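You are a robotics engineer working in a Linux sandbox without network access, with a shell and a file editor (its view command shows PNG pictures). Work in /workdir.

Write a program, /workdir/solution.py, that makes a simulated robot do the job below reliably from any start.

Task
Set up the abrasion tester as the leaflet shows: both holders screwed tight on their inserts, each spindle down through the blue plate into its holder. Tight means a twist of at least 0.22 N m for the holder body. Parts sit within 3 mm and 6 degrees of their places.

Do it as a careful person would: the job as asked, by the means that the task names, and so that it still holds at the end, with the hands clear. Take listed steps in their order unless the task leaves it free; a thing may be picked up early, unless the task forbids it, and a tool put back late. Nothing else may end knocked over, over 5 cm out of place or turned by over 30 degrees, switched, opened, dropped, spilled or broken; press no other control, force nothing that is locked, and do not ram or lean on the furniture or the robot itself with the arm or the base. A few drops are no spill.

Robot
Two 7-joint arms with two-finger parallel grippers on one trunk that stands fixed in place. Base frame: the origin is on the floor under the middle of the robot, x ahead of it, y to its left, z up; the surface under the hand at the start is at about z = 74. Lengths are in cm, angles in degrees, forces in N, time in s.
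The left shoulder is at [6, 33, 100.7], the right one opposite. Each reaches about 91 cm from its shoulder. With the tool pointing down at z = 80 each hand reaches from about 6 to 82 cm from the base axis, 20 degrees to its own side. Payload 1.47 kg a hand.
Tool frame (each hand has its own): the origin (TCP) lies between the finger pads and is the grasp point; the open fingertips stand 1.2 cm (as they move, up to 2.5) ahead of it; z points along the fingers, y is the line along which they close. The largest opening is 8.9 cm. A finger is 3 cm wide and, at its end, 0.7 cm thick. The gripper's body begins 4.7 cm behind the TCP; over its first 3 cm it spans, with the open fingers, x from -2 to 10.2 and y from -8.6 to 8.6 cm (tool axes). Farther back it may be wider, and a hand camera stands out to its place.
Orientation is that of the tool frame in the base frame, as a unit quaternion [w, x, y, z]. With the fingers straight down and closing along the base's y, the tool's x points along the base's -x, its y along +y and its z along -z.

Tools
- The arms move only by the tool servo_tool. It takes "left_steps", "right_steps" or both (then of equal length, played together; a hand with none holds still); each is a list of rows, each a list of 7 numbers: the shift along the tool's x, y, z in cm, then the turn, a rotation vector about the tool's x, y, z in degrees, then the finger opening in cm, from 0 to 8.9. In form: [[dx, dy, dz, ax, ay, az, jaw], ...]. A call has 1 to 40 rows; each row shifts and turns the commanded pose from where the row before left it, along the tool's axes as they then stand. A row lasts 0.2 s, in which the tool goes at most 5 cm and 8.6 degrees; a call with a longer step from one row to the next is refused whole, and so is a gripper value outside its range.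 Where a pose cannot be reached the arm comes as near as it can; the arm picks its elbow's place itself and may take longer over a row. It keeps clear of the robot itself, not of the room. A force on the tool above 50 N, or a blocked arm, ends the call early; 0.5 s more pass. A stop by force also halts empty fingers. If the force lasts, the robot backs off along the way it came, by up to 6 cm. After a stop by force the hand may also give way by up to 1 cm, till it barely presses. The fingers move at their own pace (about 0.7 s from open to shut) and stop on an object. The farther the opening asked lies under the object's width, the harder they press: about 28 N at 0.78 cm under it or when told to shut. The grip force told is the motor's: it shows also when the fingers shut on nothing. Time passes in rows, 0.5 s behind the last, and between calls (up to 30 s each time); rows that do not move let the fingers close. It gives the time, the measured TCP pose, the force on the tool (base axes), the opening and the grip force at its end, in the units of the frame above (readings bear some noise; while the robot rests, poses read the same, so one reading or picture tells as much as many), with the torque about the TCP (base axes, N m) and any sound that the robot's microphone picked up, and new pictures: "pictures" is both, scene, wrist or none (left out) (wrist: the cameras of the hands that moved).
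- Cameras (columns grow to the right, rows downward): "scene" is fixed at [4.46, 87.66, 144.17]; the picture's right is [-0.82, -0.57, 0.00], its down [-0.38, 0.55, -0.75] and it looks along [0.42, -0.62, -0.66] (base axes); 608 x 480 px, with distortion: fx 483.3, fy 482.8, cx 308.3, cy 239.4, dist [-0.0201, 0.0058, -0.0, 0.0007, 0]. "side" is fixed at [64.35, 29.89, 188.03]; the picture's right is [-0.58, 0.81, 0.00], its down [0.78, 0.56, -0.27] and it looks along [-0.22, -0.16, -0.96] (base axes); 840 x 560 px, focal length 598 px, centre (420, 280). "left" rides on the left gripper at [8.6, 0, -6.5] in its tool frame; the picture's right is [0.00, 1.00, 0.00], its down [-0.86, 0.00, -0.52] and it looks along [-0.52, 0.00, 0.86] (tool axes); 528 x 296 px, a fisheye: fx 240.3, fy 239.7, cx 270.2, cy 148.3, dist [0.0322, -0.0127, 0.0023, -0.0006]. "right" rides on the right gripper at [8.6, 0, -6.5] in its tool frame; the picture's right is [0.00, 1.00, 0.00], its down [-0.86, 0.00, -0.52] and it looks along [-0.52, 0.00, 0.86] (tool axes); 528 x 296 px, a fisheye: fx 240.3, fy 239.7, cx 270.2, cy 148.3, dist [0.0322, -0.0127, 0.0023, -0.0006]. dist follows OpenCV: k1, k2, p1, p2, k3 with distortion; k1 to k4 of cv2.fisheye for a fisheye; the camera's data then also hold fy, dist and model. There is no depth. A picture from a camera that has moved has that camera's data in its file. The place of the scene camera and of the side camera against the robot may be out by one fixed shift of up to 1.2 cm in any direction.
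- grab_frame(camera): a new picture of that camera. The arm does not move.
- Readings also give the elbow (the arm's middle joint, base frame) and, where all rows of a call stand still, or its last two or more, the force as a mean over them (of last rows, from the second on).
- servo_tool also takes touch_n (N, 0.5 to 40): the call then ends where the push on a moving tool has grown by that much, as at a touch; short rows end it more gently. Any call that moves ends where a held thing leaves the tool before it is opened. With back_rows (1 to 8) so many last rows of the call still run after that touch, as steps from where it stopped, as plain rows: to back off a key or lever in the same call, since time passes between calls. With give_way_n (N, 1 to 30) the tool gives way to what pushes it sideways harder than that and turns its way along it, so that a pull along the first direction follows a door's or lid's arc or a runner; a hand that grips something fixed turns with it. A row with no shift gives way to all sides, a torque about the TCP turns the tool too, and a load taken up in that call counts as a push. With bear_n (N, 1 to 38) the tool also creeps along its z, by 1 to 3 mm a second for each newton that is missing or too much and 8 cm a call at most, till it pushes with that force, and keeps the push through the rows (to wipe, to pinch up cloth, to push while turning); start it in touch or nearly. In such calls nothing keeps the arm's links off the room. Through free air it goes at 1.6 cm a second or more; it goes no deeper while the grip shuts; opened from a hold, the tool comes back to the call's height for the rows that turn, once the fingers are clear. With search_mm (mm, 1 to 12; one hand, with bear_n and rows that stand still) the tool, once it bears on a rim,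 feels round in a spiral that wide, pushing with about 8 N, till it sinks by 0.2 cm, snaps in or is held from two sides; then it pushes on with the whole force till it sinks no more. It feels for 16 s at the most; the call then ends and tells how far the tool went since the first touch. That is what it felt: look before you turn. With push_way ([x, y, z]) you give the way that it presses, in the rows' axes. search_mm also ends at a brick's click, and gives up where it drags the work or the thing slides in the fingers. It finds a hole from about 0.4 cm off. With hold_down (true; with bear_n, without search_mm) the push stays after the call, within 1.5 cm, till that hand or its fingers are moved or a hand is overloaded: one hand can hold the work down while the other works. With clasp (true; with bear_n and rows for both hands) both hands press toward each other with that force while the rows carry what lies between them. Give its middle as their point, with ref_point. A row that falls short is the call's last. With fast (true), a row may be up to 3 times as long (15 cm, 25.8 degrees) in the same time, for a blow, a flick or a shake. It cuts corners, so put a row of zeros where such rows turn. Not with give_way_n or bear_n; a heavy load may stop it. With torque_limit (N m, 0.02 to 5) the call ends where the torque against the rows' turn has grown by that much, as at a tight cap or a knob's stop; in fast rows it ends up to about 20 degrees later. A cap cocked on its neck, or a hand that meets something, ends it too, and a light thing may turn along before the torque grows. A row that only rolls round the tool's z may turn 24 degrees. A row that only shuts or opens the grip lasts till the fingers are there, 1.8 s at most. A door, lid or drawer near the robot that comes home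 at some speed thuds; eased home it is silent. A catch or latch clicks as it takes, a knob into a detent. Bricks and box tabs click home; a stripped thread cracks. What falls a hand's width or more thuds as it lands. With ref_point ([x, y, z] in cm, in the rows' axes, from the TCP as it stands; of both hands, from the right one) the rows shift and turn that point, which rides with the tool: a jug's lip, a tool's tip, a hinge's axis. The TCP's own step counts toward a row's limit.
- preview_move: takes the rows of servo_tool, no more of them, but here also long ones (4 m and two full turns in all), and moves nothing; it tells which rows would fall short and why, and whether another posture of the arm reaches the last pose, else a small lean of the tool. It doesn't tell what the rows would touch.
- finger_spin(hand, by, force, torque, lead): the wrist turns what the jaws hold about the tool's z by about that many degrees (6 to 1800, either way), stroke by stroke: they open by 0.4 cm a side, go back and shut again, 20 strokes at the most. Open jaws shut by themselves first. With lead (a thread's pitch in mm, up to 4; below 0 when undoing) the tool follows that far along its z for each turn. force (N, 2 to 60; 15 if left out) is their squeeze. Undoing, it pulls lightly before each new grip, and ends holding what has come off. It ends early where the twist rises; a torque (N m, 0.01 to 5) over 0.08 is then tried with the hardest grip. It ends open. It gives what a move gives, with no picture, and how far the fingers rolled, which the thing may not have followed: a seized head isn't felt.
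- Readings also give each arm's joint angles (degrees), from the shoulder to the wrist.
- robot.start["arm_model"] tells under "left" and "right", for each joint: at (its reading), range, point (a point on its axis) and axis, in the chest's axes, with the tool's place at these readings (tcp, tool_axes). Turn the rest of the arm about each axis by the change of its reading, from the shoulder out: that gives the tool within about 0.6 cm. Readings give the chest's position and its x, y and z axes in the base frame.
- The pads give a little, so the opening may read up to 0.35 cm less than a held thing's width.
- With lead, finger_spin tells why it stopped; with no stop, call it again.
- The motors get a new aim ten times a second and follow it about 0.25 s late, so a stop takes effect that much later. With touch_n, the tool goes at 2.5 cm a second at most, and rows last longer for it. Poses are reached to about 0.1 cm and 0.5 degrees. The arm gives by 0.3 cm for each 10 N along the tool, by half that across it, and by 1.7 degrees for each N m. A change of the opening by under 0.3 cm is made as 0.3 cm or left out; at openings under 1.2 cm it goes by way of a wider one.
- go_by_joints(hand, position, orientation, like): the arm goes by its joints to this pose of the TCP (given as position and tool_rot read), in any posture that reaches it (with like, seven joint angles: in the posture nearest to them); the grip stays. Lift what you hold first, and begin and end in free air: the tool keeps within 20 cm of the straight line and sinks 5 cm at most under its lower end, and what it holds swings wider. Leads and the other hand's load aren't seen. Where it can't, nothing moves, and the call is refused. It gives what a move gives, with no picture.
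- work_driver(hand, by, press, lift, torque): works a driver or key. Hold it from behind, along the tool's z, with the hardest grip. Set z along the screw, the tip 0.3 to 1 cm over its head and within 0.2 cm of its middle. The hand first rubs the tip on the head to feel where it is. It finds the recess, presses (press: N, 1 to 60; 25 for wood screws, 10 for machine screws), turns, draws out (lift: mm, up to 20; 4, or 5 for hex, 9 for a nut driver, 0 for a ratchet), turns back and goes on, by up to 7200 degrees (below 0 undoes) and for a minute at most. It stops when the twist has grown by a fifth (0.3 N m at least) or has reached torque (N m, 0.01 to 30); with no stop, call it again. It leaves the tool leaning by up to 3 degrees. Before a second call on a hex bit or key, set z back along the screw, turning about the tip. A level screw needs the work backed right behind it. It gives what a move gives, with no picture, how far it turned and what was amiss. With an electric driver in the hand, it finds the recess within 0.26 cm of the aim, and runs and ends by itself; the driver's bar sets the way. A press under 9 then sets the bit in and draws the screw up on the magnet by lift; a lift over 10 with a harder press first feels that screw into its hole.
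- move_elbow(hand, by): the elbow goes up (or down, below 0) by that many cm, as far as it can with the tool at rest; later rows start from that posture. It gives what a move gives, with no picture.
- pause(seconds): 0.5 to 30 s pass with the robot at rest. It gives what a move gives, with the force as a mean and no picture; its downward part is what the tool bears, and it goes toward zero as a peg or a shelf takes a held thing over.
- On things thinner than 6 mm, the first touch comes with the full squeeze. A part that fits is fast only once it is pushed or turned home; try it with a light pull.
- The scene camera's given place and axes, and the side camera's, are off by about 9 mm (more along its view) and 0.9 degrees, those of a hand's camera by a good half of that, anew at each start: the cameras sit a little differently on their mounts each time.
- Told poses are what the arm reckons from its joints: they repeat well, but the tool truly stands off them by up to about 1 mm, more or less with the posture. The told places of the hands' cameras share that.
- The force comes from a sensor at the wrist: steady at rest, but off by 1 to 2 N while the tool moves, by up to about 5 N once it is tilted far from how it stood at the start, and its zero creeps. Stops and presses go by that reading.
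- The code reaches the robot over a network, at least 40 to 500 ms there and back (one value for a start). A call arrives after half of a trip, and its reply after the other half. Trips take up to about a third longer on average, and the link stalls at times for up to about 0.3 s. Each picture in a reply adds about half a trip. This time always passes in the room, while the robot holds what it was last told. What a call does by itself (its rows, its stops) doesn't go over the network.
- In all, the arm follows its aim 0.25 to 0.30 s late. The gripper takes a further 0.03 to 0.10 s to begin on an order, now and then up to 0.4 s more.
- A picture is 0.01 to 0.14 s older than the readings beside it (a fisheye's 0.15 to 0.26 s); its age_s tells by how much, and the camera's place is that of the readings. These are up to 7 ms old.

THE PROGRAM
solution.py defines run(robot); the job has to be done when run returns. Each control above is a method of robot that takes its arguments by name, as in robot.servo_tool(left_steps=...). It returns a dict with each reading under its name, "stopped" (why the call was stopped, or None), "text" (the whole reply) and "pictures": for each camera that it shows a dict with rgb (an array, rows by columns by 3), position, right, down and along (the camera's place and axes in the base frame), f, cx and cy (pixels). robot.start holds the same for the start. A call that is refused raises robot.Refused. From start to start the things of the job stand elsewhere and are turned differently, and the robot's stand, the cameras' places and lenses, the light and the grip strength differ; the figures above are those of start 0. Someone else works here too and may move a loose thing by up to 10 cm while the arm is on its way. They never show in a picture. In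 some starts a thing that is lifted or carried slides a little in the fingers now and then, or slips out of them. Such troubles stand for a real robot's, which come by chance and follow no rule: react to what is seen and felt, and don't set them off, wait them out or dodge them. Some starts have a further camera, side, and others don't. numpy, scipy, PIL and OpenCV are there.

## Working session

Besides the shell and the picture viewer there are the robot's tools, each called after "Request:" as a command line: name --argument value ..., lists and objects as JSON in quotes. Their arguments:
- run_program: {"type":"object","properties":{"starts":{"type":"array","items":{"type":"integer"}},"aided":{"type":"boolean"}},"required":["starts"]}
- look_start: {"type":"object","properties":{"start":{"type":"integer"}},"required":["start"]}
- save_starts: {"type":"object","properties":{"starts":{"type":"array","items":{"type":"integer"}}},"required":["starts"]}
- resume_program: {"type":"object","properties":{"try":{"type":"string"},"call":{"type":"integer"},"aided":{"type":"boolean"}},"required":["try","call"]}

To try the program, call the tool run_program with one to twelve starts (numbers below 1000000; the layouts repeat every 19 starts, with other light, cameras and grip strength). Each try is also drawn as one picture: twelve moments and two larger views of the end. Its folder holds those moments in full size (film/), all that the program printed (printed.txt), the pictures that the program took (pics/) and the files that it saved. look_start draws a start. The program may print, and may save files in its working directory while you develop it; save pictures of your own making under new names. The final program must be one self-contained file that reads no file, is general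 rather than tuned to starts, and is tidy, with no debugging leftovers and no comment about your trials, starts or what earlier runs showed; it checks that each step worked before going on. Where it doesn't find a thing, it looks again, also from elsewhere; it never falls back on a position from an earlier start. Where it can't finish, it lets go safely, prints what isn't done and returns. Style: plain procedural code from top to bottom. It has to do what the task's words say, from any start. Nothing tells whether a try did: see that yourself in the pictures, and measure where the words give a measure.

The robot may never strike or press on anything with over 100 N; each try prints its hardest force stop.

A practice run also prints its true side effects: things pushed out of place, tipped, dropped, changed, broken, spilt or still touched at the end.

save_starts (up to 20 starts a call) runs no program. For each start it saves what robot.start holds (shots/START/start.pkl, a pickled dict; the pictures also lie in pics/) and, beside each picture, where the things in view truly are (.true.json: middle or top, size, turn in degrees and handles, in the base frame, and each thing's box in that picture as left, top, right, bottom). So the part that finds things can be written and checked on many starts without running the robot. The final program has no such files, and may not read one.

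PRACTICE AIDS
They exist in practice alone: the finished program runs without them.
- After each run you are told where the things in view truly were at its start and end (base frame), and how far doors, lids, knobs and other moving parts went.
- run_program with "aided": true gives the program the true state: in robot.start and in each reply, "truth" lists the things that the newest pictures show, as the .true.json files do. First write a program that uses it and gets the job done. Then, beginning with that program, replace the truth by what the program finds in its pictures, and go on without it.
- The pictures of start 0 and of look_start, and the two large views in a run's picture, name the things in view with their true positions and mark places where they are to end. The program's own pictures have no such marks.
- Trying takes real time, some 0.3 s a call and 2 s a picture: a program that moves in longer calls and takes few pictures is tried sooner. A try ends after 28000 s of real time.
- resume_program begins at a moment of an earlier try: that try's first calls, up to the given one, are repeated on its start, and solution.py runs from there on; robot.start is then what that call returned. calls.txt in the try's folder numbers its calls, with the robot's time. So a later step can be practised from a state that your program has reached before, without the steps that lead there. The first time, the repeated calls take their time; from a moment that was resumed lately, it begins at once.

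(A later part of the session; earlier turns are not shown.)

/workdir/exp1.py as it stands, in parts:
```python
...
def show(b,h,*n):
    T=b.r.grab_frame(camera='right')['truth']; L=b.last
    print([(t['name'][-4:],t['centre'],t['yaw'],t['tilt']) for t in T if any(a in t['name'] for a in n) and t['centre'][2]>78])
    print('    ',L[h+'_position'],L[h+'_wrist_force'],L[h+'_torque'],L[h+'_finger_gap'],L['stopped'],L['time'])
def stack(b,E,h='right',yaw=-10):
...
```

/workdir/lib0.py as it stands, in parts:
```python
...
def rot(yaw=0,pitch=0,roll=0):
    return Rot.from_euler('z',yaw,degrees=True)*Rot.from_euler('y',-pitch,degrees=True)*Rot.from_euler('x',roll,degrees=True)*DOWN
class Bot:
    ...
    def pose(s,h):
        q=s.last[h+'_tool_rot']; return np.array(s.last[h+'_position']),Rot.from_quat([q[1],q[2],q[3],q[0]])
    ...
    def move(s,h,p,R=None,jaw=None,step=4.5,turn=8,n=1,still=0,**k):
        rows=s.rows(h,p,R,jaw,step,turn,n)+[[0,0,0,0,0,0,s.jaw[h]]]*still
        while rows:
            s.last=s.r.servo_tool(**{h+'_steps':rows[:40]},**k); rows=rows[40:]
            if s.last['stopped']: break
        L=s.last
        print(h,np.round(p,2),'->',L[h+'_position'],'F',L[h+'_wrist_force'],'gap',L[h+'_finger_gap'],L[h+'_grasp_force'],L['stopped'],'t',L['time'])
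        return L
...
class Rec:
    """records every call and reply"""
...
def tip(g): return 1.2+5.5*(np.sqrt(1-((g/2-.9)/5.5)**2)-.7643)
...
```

```bash
cd /workdir; d=$(ls -d runs/* | tail -1); grep -v '^[rx]' $d/printed.txt | paste - - | cut -c1-230
```

```text
[(' cup', [40.9, 4.3, 79.5], 134.0, 0), ('body', [40.9, 4.3, 81.6], -32.0, 0)]	     [40.91, 4.2, 84.45] [0.5, 0.7, -0.2] [-0.08, 0.01, 0.01] 2.04 stopped in row 5 (right hand): the force on the tool changed by as much as was asked
[(' cup', [41.1, 4.5, 79.5], 131.0, 0), ('body', [41.1, 4.5, 81.5], -152.0, 0)]	     [41.06, 4.36, 84.41] [-1.9, -0.8, 11.3] [-0.12, -0.06, 0.03] 2.04 None 135.4
[(' cup', [41.2, 4.4, 79.5], 129.0, 0), ('body', [41.2, 4.4, 81.5], 88.0, 0)]	     [41.09, 4.41, 84.39] [0.3, 0.9, 11.4] [-0.11, -0.03, 0.02] 2.04 None 140.2
[(' cup', [41.4, 4.3, 79.5], 136.0, 0), ('body', [41.4, 4.3, 81.5], 113.0, 0)]	     [41.07, 4.3, 84.23] [0.2, 0.5, 4.1] [-0.09, -0.01, 0.0] 2.16 None 151.8
[(' cup', [41.3, 4.2, 79.5], 133.0, 0), ('body', [41.3, 4.2, 81.4], -8.0, 0)]	     [41.45, 4.4, 84.22] [3.6, 0.5, 11.4] [-0.1, 0.0, 0.04] 2.16 None 156.6
[(' cup', [41.0, 4.7, 79.5], 130.0, 0), ('body', [41.0, 4.7, 81.4], -128.0, 0)]	     [41.13, 4.32, 84.18] [-1.6, -2.7, 13.6] [-0.19, 0.15, 0.03] 2.11 None 161.4
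[(' cup', [41.1, 4.4, 79.5], 135.0, 0), ('body', [41.1, 4.4, 81.4], -66.0, 0)]	     [40.99, 4.37, 84.18] [-1.8, 0.0, 6.3] [-0.1, 0.01, 0.01] 2.16 None 173.0
[(' cup', [41.1, 4.5, 79.5], 134.0, 0), ('body', [41.1, 4.5, 81.4], 174.0, 0)]	     [41.11, 4.42, 84.15] [-1.4, -0.2, 11.6] [0.05, 0.06, 0.03] 2.16 None 177.8
[(' cup', [41.1, 4.5, 79.5], 134.0, 0), ('body', [41.1, 4.5, 81.4], 53.0, 0)]	     [41.13, 4.36, 84.12] [-2.8, -2.5, 13.7] [-0.26, 0.12, 0.03] 2.16 None 182.6
[(' cup', [41.2, 4.3, 79.5], 139.0, 0), ('body', [41.2, 4.3, 81.4], 114.0, 0)]	     [41.09, 4.29, 84.14] [-1.1, -1.9, 7.1] [-0.11, 0.0, -0.01] 2.16 None 194.2
[(' cup', [41.2, 4.4, 79.5], 139.0, 0), ('body', [41.2, 4.4, 81.3], -6.0, 0)]	     [41.2, 4.4, 84.07] [-0.7, -2.6, 12.7] [-0.17, 0.09, 0.03] 2.16 None 199.0
[(' cup', [41.2, 4.5, 79.5], 138.0, 0), ('body', [41.2, 4.5, 81.3], -127.0, 0)]	     [41.19, 4.35, 84.04] [-0.5, -1.5, 11.7] [-0.17, 0.01, 0.02] 2.16 None 203.8
[(' cup', [41.3, 4.4, 79.5], 145.0, 0), ('body', [41.3, 4.4, 81.3], -65.0, 0)]	     [41.1, 4.35, 84.07] [0.2, -0.4, 6.1] [-0.09, -0.04, -0.01] 2.16 None 215.7
[(' cup', [41.3, 4.4, 79.5], 145.0, 0), ('body', [41.3, 4.4, 81.3], 174.0, 0)]	     [41.37, 4.46, 84.05] [2.8, 0.7, 11.3] [-0.14, -0.13, 0.04] 2.16 None 220.5
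[(' cup', [41.1, 4.6, 79.5], 142.0, 0), ('body', [41.1, 4.6, 81.3], 54.0, 0)]	     [41.17, 4.31, 84.01] [-0.5, -2.2, 13.1] [-0.23, 0.13, 0.03] 2.16 None 225.4
[(' cup', [41.0, 4.4, 79.5], 152.0, 0), ('body', [41.0, 4.4, 81.3], -114.0, 0)]	     [40.98, 4.36, 84.06] [-0.8, -0.1, 8.1] [-0.13, -0.03, 0.0] 2.11 None 237.2
[(' cup', [41.0, 4.5, 79.5], 152.0, 0), ('body', [41.0, 4.5, 81.3], 126.0, 0)]	     [40.95, 4.37, 84.03] [-3.2, -1.1, 13.0] [-0.2, 0.13, 0.02] 2.11 None 242.0
[(' cup', [41.1, 4.5, 79.5], 150.0, 0), ('body', [41.1, 4.5, 81.2], 5.0, 0)]	     [41.08, 4.46, 84.0] [-1.5, 0.4, 10.9] [-0.09, -0.15, 0.02] 2.11 None 246.8
[(' cup', [41.3, 4.4, 79.5], 156.0, 0), ('body', [41.3, 4.4, 81.3], 66.0, 0)]	     [41.05, 4.32, 84.01] [-2.2, -1.0, 6.4] [-0.11, -0.01, 0.0] 2.11 None 258.6
```

```bash
cd /workdir; cat > solution.py <<'E'
import sys,os
sys.path.insert(0,'/workdir')
from exp1 import *
def run(robot):
    sys.stdout=open('out.txt','w',buffering=1)
    b=Bot(Rec(robot)); h='right'
    b.move('right',[35,-15,95],rot(-30))
    stack(b,[40.95,4.22])
    show(b,h,'cup','body')
    tight=0
    for k in range(10):
        F=[10,20,30,38,38][tight]
        z0=b.r.grab_frame(camera='right')['truth']
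        b.last=b.r.servo_tool(right_steps=[[0,0,0,0,0,0,1]]*6,bear_n=F)
        for i in range(2 if not tight else 4):
            b.last=b.r.servo_tool(right_steps=[[0,0,0,0,0,8 if not tight else 3,1]]*(18 if not tight else 6),bear_n=F,torque_limit=.35)
            show(b,h,'cup','body')
        if abs(b.last[h+'_torque'][2])>.06 or tight: tight+=1
        if tight>3: break
        b.move(h,b.pose(h)[0]+[0,0,.3],jaw=3.2,still=3)
        T=[t for t in b.r.grab_frame(camera='right')['truth'] if 'body' in t['name']][0]['centre']
        p=np.array([T[0],T[1]-.06,T[2]+3.0])
        b.move(h,p,Rot.from_euler('z',60,degrees=True)*b.pose(h)[1] if not tight else None)
        b.move(h,p,rot(-130))
        b.move(h,p,rot(-10),still=2)
        b.move(h,p,rot(-10),jaw=1,still=4)
        print('regrip');show(b,h,'cup','body')
E
```

```text
(no output)
```

Request:
resume_program --try "runs/006_start8" --call 32 --aided true

```text
start 8: the program ran to its end; ended at 379 s after 177 calls; force stops 0; side effects: abr body0 is still touched; picture: runs/013_start8/film.png
truly, at the start (base frame, cm): abrasion tester base middle [43.0, 12.0, 79.4], turned -90.0 degrees; guide plate middle [62.2, 48.9, 75.6], turned 179.0 degrees; steel ball middle [62.0, 8.2, 74.9], turned 44.0 degrees; steel ball middle [27.6, -17.0, 74.9], turned -174.0 degrees; steel ball middle [46.7, -20.9, 74.9], turned -89.0 degrees; clamp ring middle [35.1, 41.0, 74.7], turned 85.0 degrees; specimen cup middle [28.3, 22.7, 74.7], turned 94.0 degrees; pressing insert middle [28.6, 3.4, 74.9], turned -34.0 degrees; spindle middle [58.5, -23.2, 79.4], turned -90.0 degrees; loading weight middle [37.2, -9.9, 75.3], turned -66.0 degrees; clamp ring middle [37.3, 60.0, 74.7], turned 152.0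 degrees; specimen cup middle [58.7, 0.2, 74.7], turned 129.0 degrees; pressing insert middle [40.4, -21.8, 74.9], turned 93.0 degrees; spindle middle [58.5, -27.8, 79.4], turned -90.0 degrees; loading weight middle [33.6, -17.9, 75.3], turned 170.0 degrees; holder body middle [48.1, -29.6, 75.6], turned -24.0 degrees
truly, at the end (base frame, cm): abrasion tester base middle [43.0, 12.0, 79.4], turned -90.0 degrees; guide plate middle [62.2, 48.9, 75.6], turned 179.0 degrees; steel ball middle [62.0, 8.2, 74.9], turned 44.0 degrees; steel ball middle [27.6, -17.0, 74.9], turned -174.0 degrees; steel ball middle [46.7, -20.9, 74.9], turned -89.0 degrees; clamp ring middle [41.0, 4.3, 78.1], turned 84.0 degrees; specimen cup middle [28.3, 22.7, 74.7], turned 94.0 degrees; pressing insert middle [28.6, 3.4, 74.9], turned -34.0 degrees; spindle middle [58.5, -23.2, 79.4], turned -90.0 degrees; loading weight middle [37.2, -9.9, 75.3], turned -66.0 degrees; clamp ring middle [41.0, 19.9, 78.1], turned 152.0 degrees; specimen cup middle [43.8, 9.7, 79.5], turned -68.0 degrees; pressing insert middle [43.9, 9.7, 80.0], turned -106.0 degrees; spindle middle [58.5, -27.8, 79.4], turned -90.0 degrees; loading weight middle [33.6, -17.9, 75.3], turned 170.0 degrees; holder body middle [43.8, 9.7, 81.2], turned 123.0 degrees
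```

```bash
cd /workdir; d=$(ls -d runs/* | tail -1); grep -v '^[rx]' $d/out.txt | paste - - | cut -c1-200
```

```text
[(' cup', [40.9, 4.3, 79.5], 129.0, 0), ('body', [40.9, 4.3, 81.5], -32.0, 0)]	     [40.97, 4.22, 84.4] [0.1, 0.4, 0.0] [-0.06, 0.01, 0.01] 2.04 stopped in row 5 (right hand): the force on the tool ch
[(' cup', [41.2, 4.5, 79.5], 124.0, 0), ('body', [41.2, 4.5, 81.5], -176.0, 0)]	     [41.02, 4.42, 84.36] [-0.5, 1.1, 7.4] [0.03, -0.02, 0.02] 2.04 None 137.9
[(' cup', [41.2, 4.3, 79.5], 119.0, 0), ('body', [41.2, 4.3, 81.5], 40.0, 0)]	     [41.22, 4.38, 84.36] [1.8, 0.7, 7.6] [-0.06, -0.1, 0.03] 2.04 None 142.7
[(' cup', [41.2, 4.3, 79.5], 124.0, 0), ('body', [41.2, 4.3, 81.5], 57.0, 0)]	     [41.18, 4.26, 84.53] [-0.2, 0.7, 0.3] [0.0, -0.05, 0.0] 2.04 None 157.2
[(' cup', [41.4, 4.5, 79.5], 122.0, 0), ('body', [41.4, 4.5, 81.4], -86.0, 0)]	     [41.33, 4.41, 84.47] [-1.5, 0.2, 9.2] [0.04, 0.02, 0.03] 2.04 None 164.4
[(' cup', [41.4, 4.5, 79.5], 121.0, 0), ('body', [41.4, 4.5, 81.4], 130.0, 0)]	     [41.38, 4.43, 84.41] [-1.8, -0.2, 9.8] [-0.04, -0.02, 0.03] 2.04 None 169.2
[(' cup', [41.4, 4.5, 79.5], 122.0, 0), ('body', [41.4, 4.5, 81.4], 131.0, 0)]	     [41.4, 4.44, 84.41] [0.0, -0.1, 0.0] [-0.1, -0.06, 0.01] 2.21 None 183.6
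[(' cup', [41.6, 4.8, 79.5], 118.0, 0), ('body', [41.6, 4.8, 81.4], 4.0, 0)]	     [41.51, 4.74, 84.23] [-2.3, -0.1, 10.1] [-0.11, -0.09, 0.03] 2.04 None 190.8
[(' cup', [41.6, 4.8, 79.5], 116.0, 0), ('body', [41.6, 4.8, 81.3], -140.0, 0)]	     [41.61, 4.77, 84.19] [1.4, 1.2, 9.3] [-0.08, -0.14, 0.02] 2.04 None 195.6
[(' cup', [41.7, 4.8, 79.5], 119.0, 0), ('body', [41.7, 4.8, 81.3], -109.0, 0)]	     [41.63, 4.77, 84.33] [-1.5, 0.8, 1.1] [0.01, -0.11, 0.0] 2.16 None 210.2
[(' cup', [41.7, 4.9, 79.5], 118.0, 0), ('body', [41.7, 4.9, 81.3], 106.0, 0)]	     [41.73, 4.83, 84.25] [-1.0, -0.6, 9.9] [-0.15, -0.06, 0.02] 2.16 None 217.4
[(' cup', [41.8, 5.0, 79.5], 115.0, 0), ('body', [41.8, 5.0, 81.2], -40.0, 0)]	     [41.75, 4.9, 84.15] [-0.3, -0.3, 9.1] [-0.03, -0.03, 0.05] 2.16 None 222.2
[(' cup', [41.8, 5.0, 79.5], 119.0, 0), ('body', [41.8, 5.0, 81.2], -24.0, 0)]	     [41.81, 4.93, 84.2] [-0.1, 0.6, 0.3] [-0.03, -0.04, -0.01] 2.11 None 236.6
[(' cup', [42.1, 5.2, 79.5], -14.0, 0), ('body', [42.1, 5.2, 81.2], -173.0, 0)]	     [42.02, 5.17, 84.11] [-1.0, -0.2, 10.0] [-0.08, -0.09, 0.09] 2.08 None 243.8
[(' cup', [42.0, 5.2, 79.5], -159.0, 0), ('body', [42.0, 5.2, 81.2], 41.0, 0)]	     [41.98, 5.15, 84.13] [-0.4, 1.3, 9.8] [-0.1, -0.06, 0.05] 2.04 None 248.5
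[(' cup', [41.8, 5.3, 79.5], -138.0, 0), ('body', [41.8, 5.3, 81.2], 63.0, 0)]	     [42.02, 5.16, 84.22] [0.3, 1.2, 0.1] [-0.08, 0.01, -0.01] 2.08 None 262.9
[(' cup', [42.4, 5.5, 79.5], 74.0, 0), ('body', [42.5, 5.5, 81.2], -86.0, 0)]	     [42.21, 5.36, 84.13] [0.3, 1.0, 10.3] [-0.08, -0.17, 0.06] 2.04 None 270.1
[(' cup', [42.2, 5.2, 79.5], -70.0, 0), ('body', [42.2, 5.2, 81.2], 131.0, 0)]	     [42.28, 5.36, 84.15] [0.2, 0.6, 9.7] [-0.12, -0.04, 0.06] 2.04 None 274.9
[(' cup', [42.1, 5.2, 79.5], -52.0, 0), ('body', [42.1, 5.2, 81.2], 149.0, 0)]	     [42.14, 5.15, 84.24] [0.4, 0.3, -0.3] [-0.12, -0.07, -0.01] 2.04 None 289.3
[(' cup', [42.5, 5.6, 79.5], 165.0, 0), ('body', [42.5, 5.6, 81.2], 5.0, 0)]	     [42.39, 5.46, 84.19] [-0.1, 1.1, 9.3] [0.04, -0.02, 0.05] 2.04 None 296.5
[(' cup', [42.5, 5.5, 79.5], 21.0, 0), ('body', [42.5, 5.5, 81.2], -140.0, 0)]	     [42.45, 5.41, 84.14] [0.8, 1.1, 11.3] [-0.15, -0.04, 0.07] 2.04 None 301.3
[(' cup', [42.4, 5.5, 79.5], 21.0, 0), ('body', [42.4, 5.4, 81.2], -139.0, 0)]	     [42.43, 5.37, 84.19] [0.0, 1.1, 0.4] [-0.15, -0.03, 0.01] 2.21 None 315.7
[(' cup', [42.7, 5.7, 79.5], 20.0, 0), ('body', [42.7, 5.7, 81.2], -141.0, 0)]	     [42.74, 5.56, 84.01] [-3.2, -3.4, 21.0] [-0.34, 0.04, 0.08] 2.04 None 320.4
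[(' cup', [42.8, 5.9, 79.5], 5.0, 0), ('body', [42.8, 5.9, 81.2], -158.0, 0)]	     [42.9, 5.74, 84.03] [0.1, -0.2, 19.6] [-0.16, -0.06, 0.12] 2.04 None 322.8
[(' cup', [42.9, 5.9, 79.5], -12.0, 0), ('body', [42.9, 5.9, 81.2], -176.0, 0)]	     [42.96, 5.68, 84.03] [-0.3, -2.1, 22.4] [-0.25, 0.08, 0.14] 2.04 None 325.2
[(' cup', [42.9, 5.9, 79.5], -29.0, 0), ('body', [42.9, 5.9, 81.2], 166.0, 0)]	     [42.93, 5.67, 84.05] [-0.4, -2.1, 22.5] [-0.13, 0.15, 0.11] 2.04 None 328.0
[(' cup', [41.8, 6.0, 79.5], -3.0, 0), ('body', [41.8, 6.0, 81.2], -168.0, 0)]	     [42.81, 5.76, 84.08] [-1.8, 0.5, 1.5] [0.01, -0.04, 0.03] 2.04 None 339.6
[(' cup', [42.5, 6.8, 79.5], -19.0, 0), ('body', [42.5, 6.8, 81.2], 175.0, 0)]	     [43.39, 6.19, 84.07] [-2.6, -2.8, 30.3] [-0.22, 0.27, 0.19] 2.04 None 344.6
[(' cup', [42.7, 7.1, 79.5], -36.0, 0), ('body', [42.7, 7.1, 81.2], 157.0, 0)]	     [43.4, 6.21, 84.06] [-0.8, -1.9, 29.4] [-0.11, 0.27, 0.21] 2.04 None 347.4
[(' cup', [43.0, 7.2, 79.5], -54.0, 0), ('body', [43.0, 7.2, 81.2], 139.0, 0)]	     [43.43, 6.16, 84.05] [-0.3, -2.9, 28.9] [-0.1, 0.34, 0.21] 2.04 None 351.0
[(' cup', [43.3, 7.5, 79.5], -71.0, 0), ('body', [43.3, 7.5, 81.2], 121.0, 0)]	     [43.41, 6.31, 84.06] [-1.8, -1.3, 28.2] [0.2, 0.21, 0.25] 2.04 None 354.1
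[(' cup', [42.1, 7.7, 79.5], -1.0, 0), ('body', [42.1, 7.7, 81.3], -169.0, 0)]	     [43.34, 7.37, 84.12] [-0.1, 0.7, -1.7] [-0.1, -0.05, -0.01] 2.04 None 365.6
[(' cup', [42.8, 8.8, 79.5], -17.0, 0), ('body', [42.7, 8.8, 81.2], 175.0, 0)]	     [43.89, 8.12, 84.03] [-3.8, -3.7, 37.5] [-0.25, 0.49, 0.25] 2.04 None 371.1
[(' cup', [43.1, 9.2, 79.5], -34.0, 0), ('body', [43.1, 9.2, 81.2], 158.0, 0)]	     [43.97, 8.15, 84.03] [-2.5, -2.9, 37.3] [-0.05, 0.44, 0.33] 2.04 None 373.5
[(' cup', [43.4, 9.5, 79.5], -51.0, 0), ('body', [43.4, 9.5, 81.2], 141.0, 0)]	     [43.98, 8.23, 84.0] [-3.0, -2.3, 37.8] [0.02, 0.44, 0.27] 2.08 None 376.1
[(' cup', [43.8, 9.7, 79.5], -68.0, 0), ('body', [43.8, 9.7, 81.2], 123.0, 0)]	     [43.95, 8.29, 84.02] [-3.4, -2.9, 38.9] [0.04, 0.36, 0.27] 2.04 None 378.5
```

```bash
cd /workdir; cat >> exp1.py <<'E'
def rel(b,h,tag=''):
    T=b.r.grab_frame(camera='side')['truth']; L=b.last
    c=[t for t in T if 'cup' in t['name'] and t['centre'][2]>78]; o=[t for t in T if 'body' in t['name'] and t['centre'][2]>78]
    if not(c and o):
        T=b.r.grab_frame(camera=h)['truth'];c=[t for t in T if 'cup' in t['name'] and t['centre'][2]>78]; o=[t for t in T if 'body' in t['name'] and t['centre'][2]>78]
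    print('#',tag,c[0]['centre'],c[0]['yaw'],'body',o[0]['centre'][2],o[0]['yaw'],o[0]['tilt'],'rel',(o[0]['yaw']-c[0]['yaw'])%360,L[h+'_position'],L.get(h+'_mean force'),L[h+'_torque'],L['left_torque'],L[h+'_finger_gap'],(L['stopped'] or '')[:70],L.get('sound'))
def rundown(b,h,E,y0,strokes,z):
    for ang in strokes:
        b.move(h,[*E,z-.25],rot(y0),jaw=1,still=3); rel(b,h,'press')
        for i in range(2):
            n=int(ang/2/20); b.last=b.r.servo_tool(**{h+'_steps':[[0,0,ang/2/3600/n,0,0,ang/2/n,1]]*n+[[0]*6+[1]]*2},torque_limit=.07); rel(b,h,'turn')
            if b.last['stopped']: break
        seated=b.last['stopped']
        z=b.pose(h)[0][2]
        b.move(h,[*E,z],jaw=1,still=2)
        b.move(h,[*E,z+.15],jaw=3.4,still=3)
        if seated: return z
        n=int(ang/20); b.last=b.r.servo_tool(**{h+'_steps':[[0,0,0,0,0,-ang/n,3.4]]*n})
        b.move(h,[*E,z+.05],rot(y0),still=2)
        b.move(h,[*E,z+.05],rot(y0),jaw=1,still=3); z+=.05
    return z
E
cat > solution.py <<'E'
import sys,os
sys.path.insert(0,'/workdir')
from exp1 import *
def run(robot):
    sys.stdout=open('out.txt','w',buffering=1)
    b=Bot(Rec(robot)); h='right'
    b.move('right',[35,-15,95],rot(-30))
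    b.move('left',[35,50,95],rot(120)); b.move('left',[40,55,95],rot(270)); b.move('left',[40.9,45,95],rot(270,45),jaw=7)
    D=[40.98,19.82]
    stack(b,D,yaw=-20)
    z=rundown(b,h,D,-20,[280]*6,b.pose(h)[0][2])
    for y in (-150,-260): b.move(h,[*D,z+.15],rot(y)) 
    b.move(h,[*D,z+.05],rot(-260),jaw=1,still=4); rel(b,h,'ready')
    R=rot(270,45); t=tip(4.8)
    p=np.array([D[0],D[1]+.3,78.95])-R.apply([1.5,0,t])
    b.move('left',p+R.apply([0,0,-8]),R,still=2)
    b.move('left',p,R,step=.5,still=2,touch_n=5)
    b.move('left',p,R,jaw=3.8,still=5,pictures='both'); rel(b,h,'held')
    print(b.last['text'])
    for i in range(22):
        b.last=b.r.servo_tool(right_steps=[[0,0,0,0,0,2.5,1]]+[[0]*6+[1]]*3); rel(b,h,'tight')
    print(b.last['text'])
E
```

```text
(no output)
```

Request:
resume_program --try "runs/006_start8" --call 32 --aided true

```text
start 8: the program crashed; ended at 295 s after 139 calls; force stops 0; side effects: none; picture: runs/014_start8/film.png
truly, at the start (base frame, cm): abrasion tester base middle [43.0, 12.0, 79.4], turned -90.0 degrees; guide plate middle [62.2, 48.9, 75.6], turned 179.0 degrees; steel ball middle [62.0, 8.2, 74.9], turned 44.0 degrees; steel ball middle [27.6, -17.0, 74.9], turned -174.0 degrees; steel ball middle [46.7, -20.9, 74.9], turned -89.0 degrees; clamp ring middle [35.1, 41.0, 74.7], turned 85.0 degrees; specimen cup middle [28.3, 22.7, 74.7], turned 94.0 degrees; pressing insert middle [28.6, 3.4, 74.9], turned -34.0 degrees; spindle middle [58.5, -23.2, 79.4], turned -90.0 degrees; loading weight middle [37.2, -9.9, 75.3], turned -66.0 degrees; clamp ring middle [37.3, 60.0, 74.7], turned 152.0 degrees; specimen cup middle [58.7, 0.2, 74.7], turned 129.0 degrees; pressing insert middle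 [40.4, -21.8, 74.9], turned 93.0 degrees; spindle middle [58.5, -27.8, 79.4], turned -90.0 degrees; loading weight middle [33.6, -17.9, 75.3], turned 170.0 degrees; holder body middle [48.1, -29.6, 75.6], turned -24.0 degrees
truly, at the end (base frame, cm): abrasion tester base middle [43.0, 12.0, 79.4], turned -90.0 degrees; guide plate middle [62.2, 48.9, 75.6], turned 179.0 degrees; steel ball middle [62.0, 8.2, 74.9], turned 44.0 degrees; steel ball middle [27.6, -17.0, 74.9], turned -174.0 degrees; steel ball middle [46.7, -20.9, 74.9], turned -89.0 degrees; clamp ring middle [41.0, 4.2, 78.1], turned 85.0 degrees; specimen cup middle [28.3, 22.7, 74.7], turned 94.0 degrees; pressing insert middle [28.6, 3.4, 74.9], turned -34.0 degrees; spindle middle [58.5, -23.2, 79.4], turned -90.0 degrees; loading weight middle [37.2, -9.9, 75.3], turned -66.0 degrees; clamp ring middle [41.0, 19.9, 78.1], turned 152.0 degrees; specimen cup middle [39.5, 36.1, 77.6], turned 57.0 degrees; spindle middle [58.5, -27.8, 79.4], turned -90.0 degrees; loading weight middle [33.6, -17.9, 75.3], turned 170.0 degrees; holder body middle [39.5, 36.1, 75.6], turned -75.0 degrees; holder body middle [68.1, -26.1, 75.6], turned 96.0 degrees
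Traceback (most recent call last):
  File "solution.py", line 21, in run
    b.last=b.r.servo_tool(right_steps=[[0,0,0,0,0,2.5,1]]+[[0]*6+[1]]*3); rel(b,h,'tight')
                                                                          ~~~^^^^^^^^^^^^^
  File "/workdir/exp1.py", line 28, in rel
    print('#',tag,c[0]['centre'],c[0]['yaw'],'body',o[0]['centre'][2],o[0]['yaw'],o[0]['tilt'],'rel',(o[0]['yaw']-c[0]['yaw'])%360,L[h+'_position'],L.get(h+'_mean force'),L[h+'_torque'],L['left_torque'],L[h+'_finger_gap'],(L['stopped'] or '')[:70],L.get('sound'))
                  ~^^^
IndexError: list index out of range
```

```bash
cd /workdir; d=$(ls -d runs/* | tail -1); echo $d; grep -E '^(#|left \[)' $d/out.txt | cut -c1-220; grep -n -i -E "sound|stopp" $d/out.txt | tail -3 | cut -c1-250
```

```text
runs/014_start8
left [35 50 95] -> [34.97, 50.0, 94.95] F [0.4, 0.1, -0.3] gap 1.99 0.1 None t 63.2
left [40 55 95] -> [40.13, 54.96, 95.02] F [0.0, -0.1, -0.2] gap 1.99 0.1 None t 67.8
left [40.9 45.  95. ] -> [40.87, 45.05, 95.04] F [0.3, -0.1, -0.3] gap 7.0 0.0 None t 69.8
# press [41.0, 19.9, 79.5] 129.0 body 81.5 -27.0 0 rel 204.0 [40.98, 19.87, 84.33] [0.11, 0.4, 2.59] [-0.03, 0.01, -0.01] [-0.01, 0.01, -0.03] 2.16  None
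# turn [41.0, 19.9, 79.5] 94.0 body 81.5 -167.0 0 rel 99.0 [40.96, 19.87, 84.3] [-0.87, -0.45, 4.78] [-0.04, 0.04, 0.01] [-0.02, 0.04, -0.05] 2.16  None
# turn [41.0, 19.8, 79.5] 87.0 body 81.5 53.0 0 rel 326.0 [41.01, 19.8, 84.28] [0.59, 0.88, 4.48] [0.01, -0.09, 0.01] [-0.03, 0.0, -0.02] 2.16  None
# press [41.5, 19.8, 79.5] 159.0 body 81.5 -114.0 0 rel 87.0 [41.07, 19.9, 84.27] [-0.8, 0.1, 1.44] [-0.09, -0.02, -0.01] [0.0, 0.03, -0.05] 2.21  None
# turn [40.7, 19.6, 79.5] 71.0 body 81.5 105.0 0 rel 34.0 [41.11, 19.8, 84.28] [0.01, -0.8, 4.22] [-0.06, 0.04, 0.02] [0.02, 0.03, -0.04] 2.21  None
# turn [41.2, 20.4, 79.5] 6.0 body 81.5 -35.0 0 rel 319.0 [40.97, 19.92, 84.27] [-1.46, 0.22, 3.91] [-0.03, 0.03, 0.01] [0.03, 0.05, -0.06] 2.21  None
# press [40.8, 20.0, 79.5] 13.0 body 81.5 -10.0 0 rel 337.0 [41.06, 19.85, 84.32] [-1.05, -0.55, 2.71] [-0.12, -0.01, -0.02] [0.0, 0.0, -0.02] 2.16  None
# turn [41.5, 20.1, 79.5] -35.0 body 81.5 -148.0 0 rel 247.0 [41.08, 19.91, 84.3] [0.49, 1.13, 3.61] [-0.07, -0.07, 0.01] [-0.01, 0.05, -0.06] 2.16  None
# turn [41.1, 19.5, 79.5] -73.0 body 81.4 75.0 0 rel 148.0 [41.22, 19.78, 84.31] [0.83, -0.85, 5.31] [-0.05, 0.07, 0.01] [-0.04, 0.03, -0.03] 2.11  None
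# press [40.3, 20.1, 79.5] 34.0 body 81.5 -80.0 0 rel 246.0 [41.0, 19.79, 84.35] [0.74, 1.05, 2.74] [-0.08, 0.03, 0.0] [0.02, 0.0, -0.01] 2.11  None
# turn [41.8, 20.2, 79.5] -34.0 body 81.4 138.0 0 rel 172.0 [41.02, 19.91, 84.31] [0.14, 1.31, 4.75] [0.02, -0.09, 0.02] [0.03, 0.0, -0.02] 2.11  None
# turn [40.7, 19.0, 79.5] -108.0 body 81.4 -3.0 0 rel 105.0 [41.04, 19.72, 84.32] [0.28, -0.13, 4.58] [-0.09, -0.07, 0.02] [0.05, 0.0, -0.02] 2.08  None
# press [39.0, 22.6, 79.5] -40.0 body 81.4 74.0 0 rel 114.0 [40.89, 19.89, 84.15] [-0.53, 0.28, 2.22] [-0.03, -0.01, 0.02] [0.03, -0.02, 0.0] 0.89  None
# turn [39.1, 22.8, 79.5] -41.0 body 81.4 75.0 0 rel 116.0 [40.9, 19.86, 84.04] [-0.34, 0.21, -0.03] [-0.03, -0.06, 0.0] [-0.01, -0.01, 0.0] 0.89  None
# turn [40.2, 23.9, 79.5] -45.0 body 81.4 71.0 0 rel 116.0 [40.92, 19.83, 83.92] [-0.44, 0.41, 0.45] [-0.05, -0.06, -0.01] [0.01, 0.0, -0.02] 0.89  None
# press [39.3, 24.4, 79.5] -56.0 body 81.4 60.0 0 rel 116.0 [40.98, 19.78, 83.62] [-0.33, 0.38, 0.22] [-0.04, -0.04, -0.01] [0.03, -0.03, 0.01] 1.0  None
# turn [39.3, 24.4, 79.5] -56.0 body 81.4 60.0 0 rel 116.0 [40.96, 19.78, 83.59] [-0.35, 0.42, 0.15] [-0.05, -0.01, 0.0] [0.0, -0.04, 0.02] 1.0  None
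# turn [39.3, 24.4, 79.5] -56.0 body 81.4 60.0 0 rel 116.0 [40.92, 19.85, 83.5] [-0.3, 0.46, 0.16] [-0.04, -0.03, 0.0] [0.01, 0.01, -0.02] 1.0  None
# ready [39.2, 24.5, 79.5] -60.0 body 81.4 56.0 0 rel 116.0 [40.96, 19.84, 83.58] [-0.23, 0.55, -0.17] [-0.09, -0.05, -0.01] [0.0, 0.0, -0.03] 1.0  None
left [40.98 26.33 87.29] -> [40.96, 26.31, 87.24] F [0.3, 0.4, -0.1] gap 7.0 0.0 None t 268.7
left [40.98 20.68 81.63] -> [41.06, 23.25, 84.12] F [0.3, 0.1, 0.1] gap 7.0 0.1 stopped in row 11 (left hand): the force on the tool changed by as much as was asked (hand on the other arm); the commanded pose now lies on
left [40.98 20.68 81.63] -> [41.34, 21.7, 82.33] F [0.3, 18.0, 11.8] gap 3.89 0.8 None t 273.7
# held [40.0, 25.3, 79.5] -48.0 body 81.4 84.0 0 rel 132.0 [41.43, 18.3, 82.44] [-0.76, -18.25, -9.18] [0.87, -0.12, 0.02] [-1.19, 0.16, -0.02] 1.0  None
# tight [40.1, 25.4, 79.5] -48.0 body 81.4 84.0 0 rel 132.0 [41.41, 18.37, 82.49] [-2.75, -20.34, -7.22] [0.81, -0.32, 0.18] [-1.11, 0.37, -0.08] 0.96  None
# tight [40.1, 25.5, 79.5] -48.0 body 81.4 84.0 0 rel 132.0 [41.42, 18.38, 82.63] [-2.19, -20.05, -6.4] [0.75, -0.38, 0.19] [-1.0, 0.4, -0.12] 0.96  None
# tight [40.1, 25.5, 79.5] -48.0 body 81.4 84.0 0 rel 132.0 [41.42, 18.37, 82.68] [-2.97, -20.23, -5.63] [0.69, -0.52, 0.25] [-0.93, 0.52, -0.18] 0.92  None
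# tight [40.1, 25.6, 79.5] -48.0 body 81.4 84.0 0 rel 132.0 [41.42, 18.38, 82.73] [-3.32, -19.91, -4.69] [0.57, -0.45, 0.39] [-0.88, 0.43, -0.26] 0.89  None
# tight [40.1, 25.6, 79.5] -48.0 body 81.4 84.0 0 rel 132.0 [41.4, 18.38, 82.76] [-4.97, -20.62, -3.73] [0.62, -0.62, 0.57] [-0.93, 0.63, -0.47] 0.92  None
# tight [40.1, 25.6, 79.5] -48.0 body 81.4 84.0 0 rel 132.0 [41.39, 18.36, 82.78] [-4.14, -20.69, -4.08] [0.69, -0.64, 0.58] [-1.01, 0.69, -0.52] 0.92  None
# tight [40.2, 25.7, 79.5] -47.0 body 81.4 85.0 0 rel 132.0 [41.37, 18.38, 82.79] [-5.38, -21.57, -2.63] [0.82, -0.73, 0.61] [-1.1, 0.73, -0.46] 0.92  None
# tight [40.2, 25.7, 79.5] -47.0 body 81.4 85.0 1 rel 132.0 [41.34, 18.4, 82.82] [-5.57, -21.72, -2.49] [0.81, -0.72, 0.57] [-1.11, 0.74, -0.45] 0.96  None
# tight [40.2, 25.8, 79.5] -47.0 body 81.4 85.0 2 rel 132.0 [41.3, 18.44, 82.85] [-5.87, -21.94, -2.6] [0.87, -0.71, 0.56] [-1.18, 0.76, -0.43] 0.96  None
24:right [40.98 19.82 81.39] -> [40.95, 19.85, 82.48] F [-0.1, 0.5, 0.0] gap 1.24 20.1 stopped in row 8 (right hand): the force on the tool changed by as much as was asked; the commanded pose now lies on the row's line, as far along as the tool got t
35:right [40.98 19.82 82.99] -> [41.03, 19.88, 84.33] F [0.3, 1.2, -0.3] gap 2.16 19.5 stopped in row 6 (right hand): the force on the tool changed by as much as was asked; the commanded pose now lies on the row's line, as far along as the tool got t
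89:left [40.98 20.68 81.63] -> [41.06, 23.25, 84.12] F [0.3, 0.1, 0.1] gap 7.0 0.1 stopped in row 11 (left hand): the force on the tool changed by as much as was asked (hand on the other arm); the commanded pose now lies on the row's line, as far alo
```

```bash
cd /workdir; ls; cat lib0.py; cat exp1.py; cat solution.py
```

```text
__pycache__
ba.py
cam.py
exp1.py
fit0.py
lib0.py
m1.py
m2.py
m3.py
m4.py
m5.py
mont.py
pics
runs
shots
solution.py
start0
th0.pkl
th8.pkl
th8_left0.pkl
th8_left1.pkl
th8_right0.pkl
th8_right1.pkl
truth.py
v
x_left0.npy
x_right0.npy
import numpy as np, pickle
from scipy.spatial.transform import Rotation as Rot
DOWN=Rot.from_quat([0,1,0,0])
def rot(yaw=0,pitch=0,roll=0):
    return Rot.from_euler('z',yaw,degrees=True)*Rot.from_euler('y',-pitch,degrees=True)*Rot.from_euler('x',roll,degrees=True)*DOWN
class Bot:
    def __init__(s,robot): s.r=robot; s.last=robot.start; s.jaw={h:min(8.9,robot.start[h+'_finger_gap']) for h in('left','right')}
    def pose(s,h):
        q=s.last[h+'_tool_rot']; return np.array(s.last[h+'_position']),Rot.from_quat([q[1],q[2],q[3],q[0]])
    def rows(s,h,p,R=None,jaw=None,step=4.5,turn=8,n=1):
        p0,R0=s.pose(h); p=np.array(p,float); R=R0 if R is None else R
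        if jaw is not None: s.jaw[h]=jaw
        rv=(R0.inv()*R).as_rotvec(degrees=True)
        n=int(max(n,np.ceil(np.linalg.norm(p-p0)/step),np.ceil(np.linalg.norm(rv)/turn)))
        rows=[]
        for i in range(n):
            Ri=R0*Rot.from_rotvec(rv*i/n,degrees=True)
            rows.append([*map(float,Ri.inv().apply((p-p0)/n)),*map(float,rv/n),s.jaw[h]])
        return rows
    def move(s,h,p,R=None,jaw=None,step=4.5,turn=8,n=1,still=0,**k):
        rows=s.rows(h,p,R,jaw,step,turn,n)+[[0,0,0,0,0,0,s.jaw[h]]]*still
        while rows:
            s.last=s.r.servo_tool(**{h+'_steps':rows[:40]},**k); rows=rows[40:]
            if s.last['stopped']: break
        L=s.last
        print(h,np.round(p,2),'->',L[h+'_position'],'F',L[h+'_wrist_force'],'gap',L[h+'_finger_gap'],L[h+'_grasp_force'],L['stopped'],'t',L['time'])
        return L
    def camat(s,h,c,R,**k):
        return s.move(h,np.array(c)-R.apply([8.6,0,-6.5]),R,**k)
    def shot(s,h):
        return s.r.grab_frame(camera=h)['pictures'][h]
class Rec:
    """records every call and reply"""
    def __init__(s,robot):
        s._r=robot; s.start=robot.start; s.Refused=robot.Refused; s._f=open('log.pkl','wb'); pickle.dump(('start',{},robot.start),s._f); s._f.flush()
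    def __getattr__(s,name):
        f=getattr(s._r,name)
        def g(**k):
            r=f(**k); pickle.dump((name,k,r),s._f); s._f.flush(); return r
        return g
def readlog(d):
    out=[]
    with open(d+'/log.pkl','rb') as f:
        while True:
            try: out.append(pickle.load(f))
            except EOFError: return out
def tip(g): return 1.2+5.5*(np.sqrt(1-((g/2-.9)/5.5)**2)-.7643)
def brief(T,names):
    for t in T or []:
        if any(n in t['name'] for n in names): print('     ',t['name'],t['centre'],t['yaw'],t['tilt'],t['foot_top_z'])
from lib0 import *
def th(b,n,cam='right'): return [t['centre'] for t in b.r.grab_frame(camera=cam)['truth'] if n in t['name']]
def show(b,h,*n):
    T=b.r.grab_frame(camera='right')['truth']; L=b.last
    print([(t['name'][-4:],t['centre'],t['yaw'],t['tilt']) for t in T if any(a in t['name'] for a in n) and t['centre'][2]>78])
    print('    ',L[h+'_position'],L[h+'_wrist_force'],L[h+'_torque'],L[h+'_finger_gap'],L['stopped'],L['time'])
def stack(b,E,h='right',yaw=-10):
    for name,w,zt,zp in (('cup',4.8,74.25,78.8+.25),('insert',1.2,74.9,79.9),('body',2.2,75.9,81.5)):
        c=min([t for t in th(b,name,'side') if t[2]<76],key=lambda t:t[1])
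        b.move(h,[c[0],c[1],92],rot(yaw),jaw=w+2.5)
        for _ in range(2):
            c=min(th(b,name),key=lambda t:np.hypot(t[0]-c[0],t[1]-c[1]))
            b.move(h,[c[0],c[1],82],rot(yaw),still=2)
        b.move(h,[c[0],c[1],zt+tip(w)],rot(yaw),step=1,still=2)
        b.move(h,b.pose(h)[0],rot(yaw),jaw=max(0,w-1),still=5)
        b.move(h,[c[0],c[1],92],rot(yaw),step=2,still=4)
        b.move(h,[*E,92],rot(yaw),still=2)
        b.move(h,[*E,zp+tip(w)+1],rot(yaw),step=2,still=3)
        b.move(h,[*E,zp+tip(w)-1],rot(yaw),step=.2,touch_n=3)
        if name=='body': break
        b.move(h,b.pose(h)[0],rot(yaw),jaw=w+1,still=4)
        b.move(h,[*E,92],rot(yaw))
def rel(b,h,tag=''):
    T=b.r.grab_frame(camera='side')['truth']; L=b.last
    c=[t for t in T if 'cup' in t['name'] and t['centre'][2]>78]; o=[t for t in T if 'body' in t['name'] and t['centre'][2]>78]
    if not(c and o):
        T=b.r.grab_frame(camera=h)['truth'];c=[t for t in T if 'cup' in t['name'] and t['centre'][2]>78]; o=[t for t in T if 'body' in t['name'] and t['centre'][2]>78]
    print('#',tag,c[0]['centre'],c[0]['yaw'],'body',o[0]['centre'][2],o[0]['yaw'],o[0]['tilt'],'rel',(o[0]['yaw']-c[0]['yaw'])%360,L[h+'_position'],L.get(h+'_mean force'),L[h+'_torque'],L['left_torque'],L[h+'_finger_gap'],(L['stopped'] or '')[:70],L.get('sound'))
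def rundown(b,h,E,y0,strokes,z):
    for ang in strokes:
        b.move(h,[*E,z-.25],rot(y0),jaw=1,still=3); rel(b,h,'press')
        for i in range(2):
            n=int(ang/2/20); b.last=b.r.servo_tool(**{h+'_steps':[[0,0,ang/2/3600/n,0,0,ang/2/n,1]]*n+[[0]*6+[1]]*2},torque_limit=.07); rel(b,h,'turn')
            if b.last['stopped']: break
        seated=b.last['stopped']
        z=b.pose(h)[0][2]
        b.move(h,[*E,z],jaw=1,still=2)
        b.move(h,[*E,z+.15],jaw=3.4,still=3)
        if seated: return z
        n=int(ang/20); b.last=b.r.servo_tool(**{h+'_steps':[[0,0,0,0,0,-ang/n,3.4]]*n})
        b.move(h,[*E,z+.05],rot(y0),still=2)
        b.move(h,[*E,z+.05],rot(y0),jaw=1,still=3); z+=.05
    return z
import sys,os
sys.path.insert(0,'/workdir')
from exp1 import *
def run(robot):
    sys.stdout=open('out.txt','w',buffering=1)
    b=Bot(Rec(robot)); h='right'
    b.move('right',[35,-15,95],rot(-30))
    b.move('left',[35,50,95],rot(120)); b.move('left',[40,55,95],rot(270)); b.move('left',[40.9,45,95],rot(270,45),jaw=7)
    D=[40.98,19.82]
    stack(b,D,yaw=-20)
    z=rundown(b,h,D,-20,[280]*6,b.pose(h)[0][2])
    for y in (-150,-260): b.move(h,[*D,z+.15],rot(y)) 
    b.move(h,[*D,z+.05],rot(-260),jaw=1,still=4); rel(b,h,'ready')
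    R=rot(270,45); t=tip(4.8)
    p=np.array([D[0],D[1]+.3,78.95])-R.apply([1.5,0,t])
    b.move('left',p+R.apply([0,0,-8]),R,still=2)
    b.move('left',p,R,step=.5,still=2,touch_n=5)
    b.move('left',p,R,jaw=3.8,still=5,pictures='both'); rel(b,h,'held')
    print(b.last['text'])
    for i in range(22):
        b.last=b.r.servo_tool(right_steps=[[0,0,0,0,0,2.5,1]]+[[0]*6+[1]]*3); rel(b,h,'tight')
    print(b.last['text'])
```

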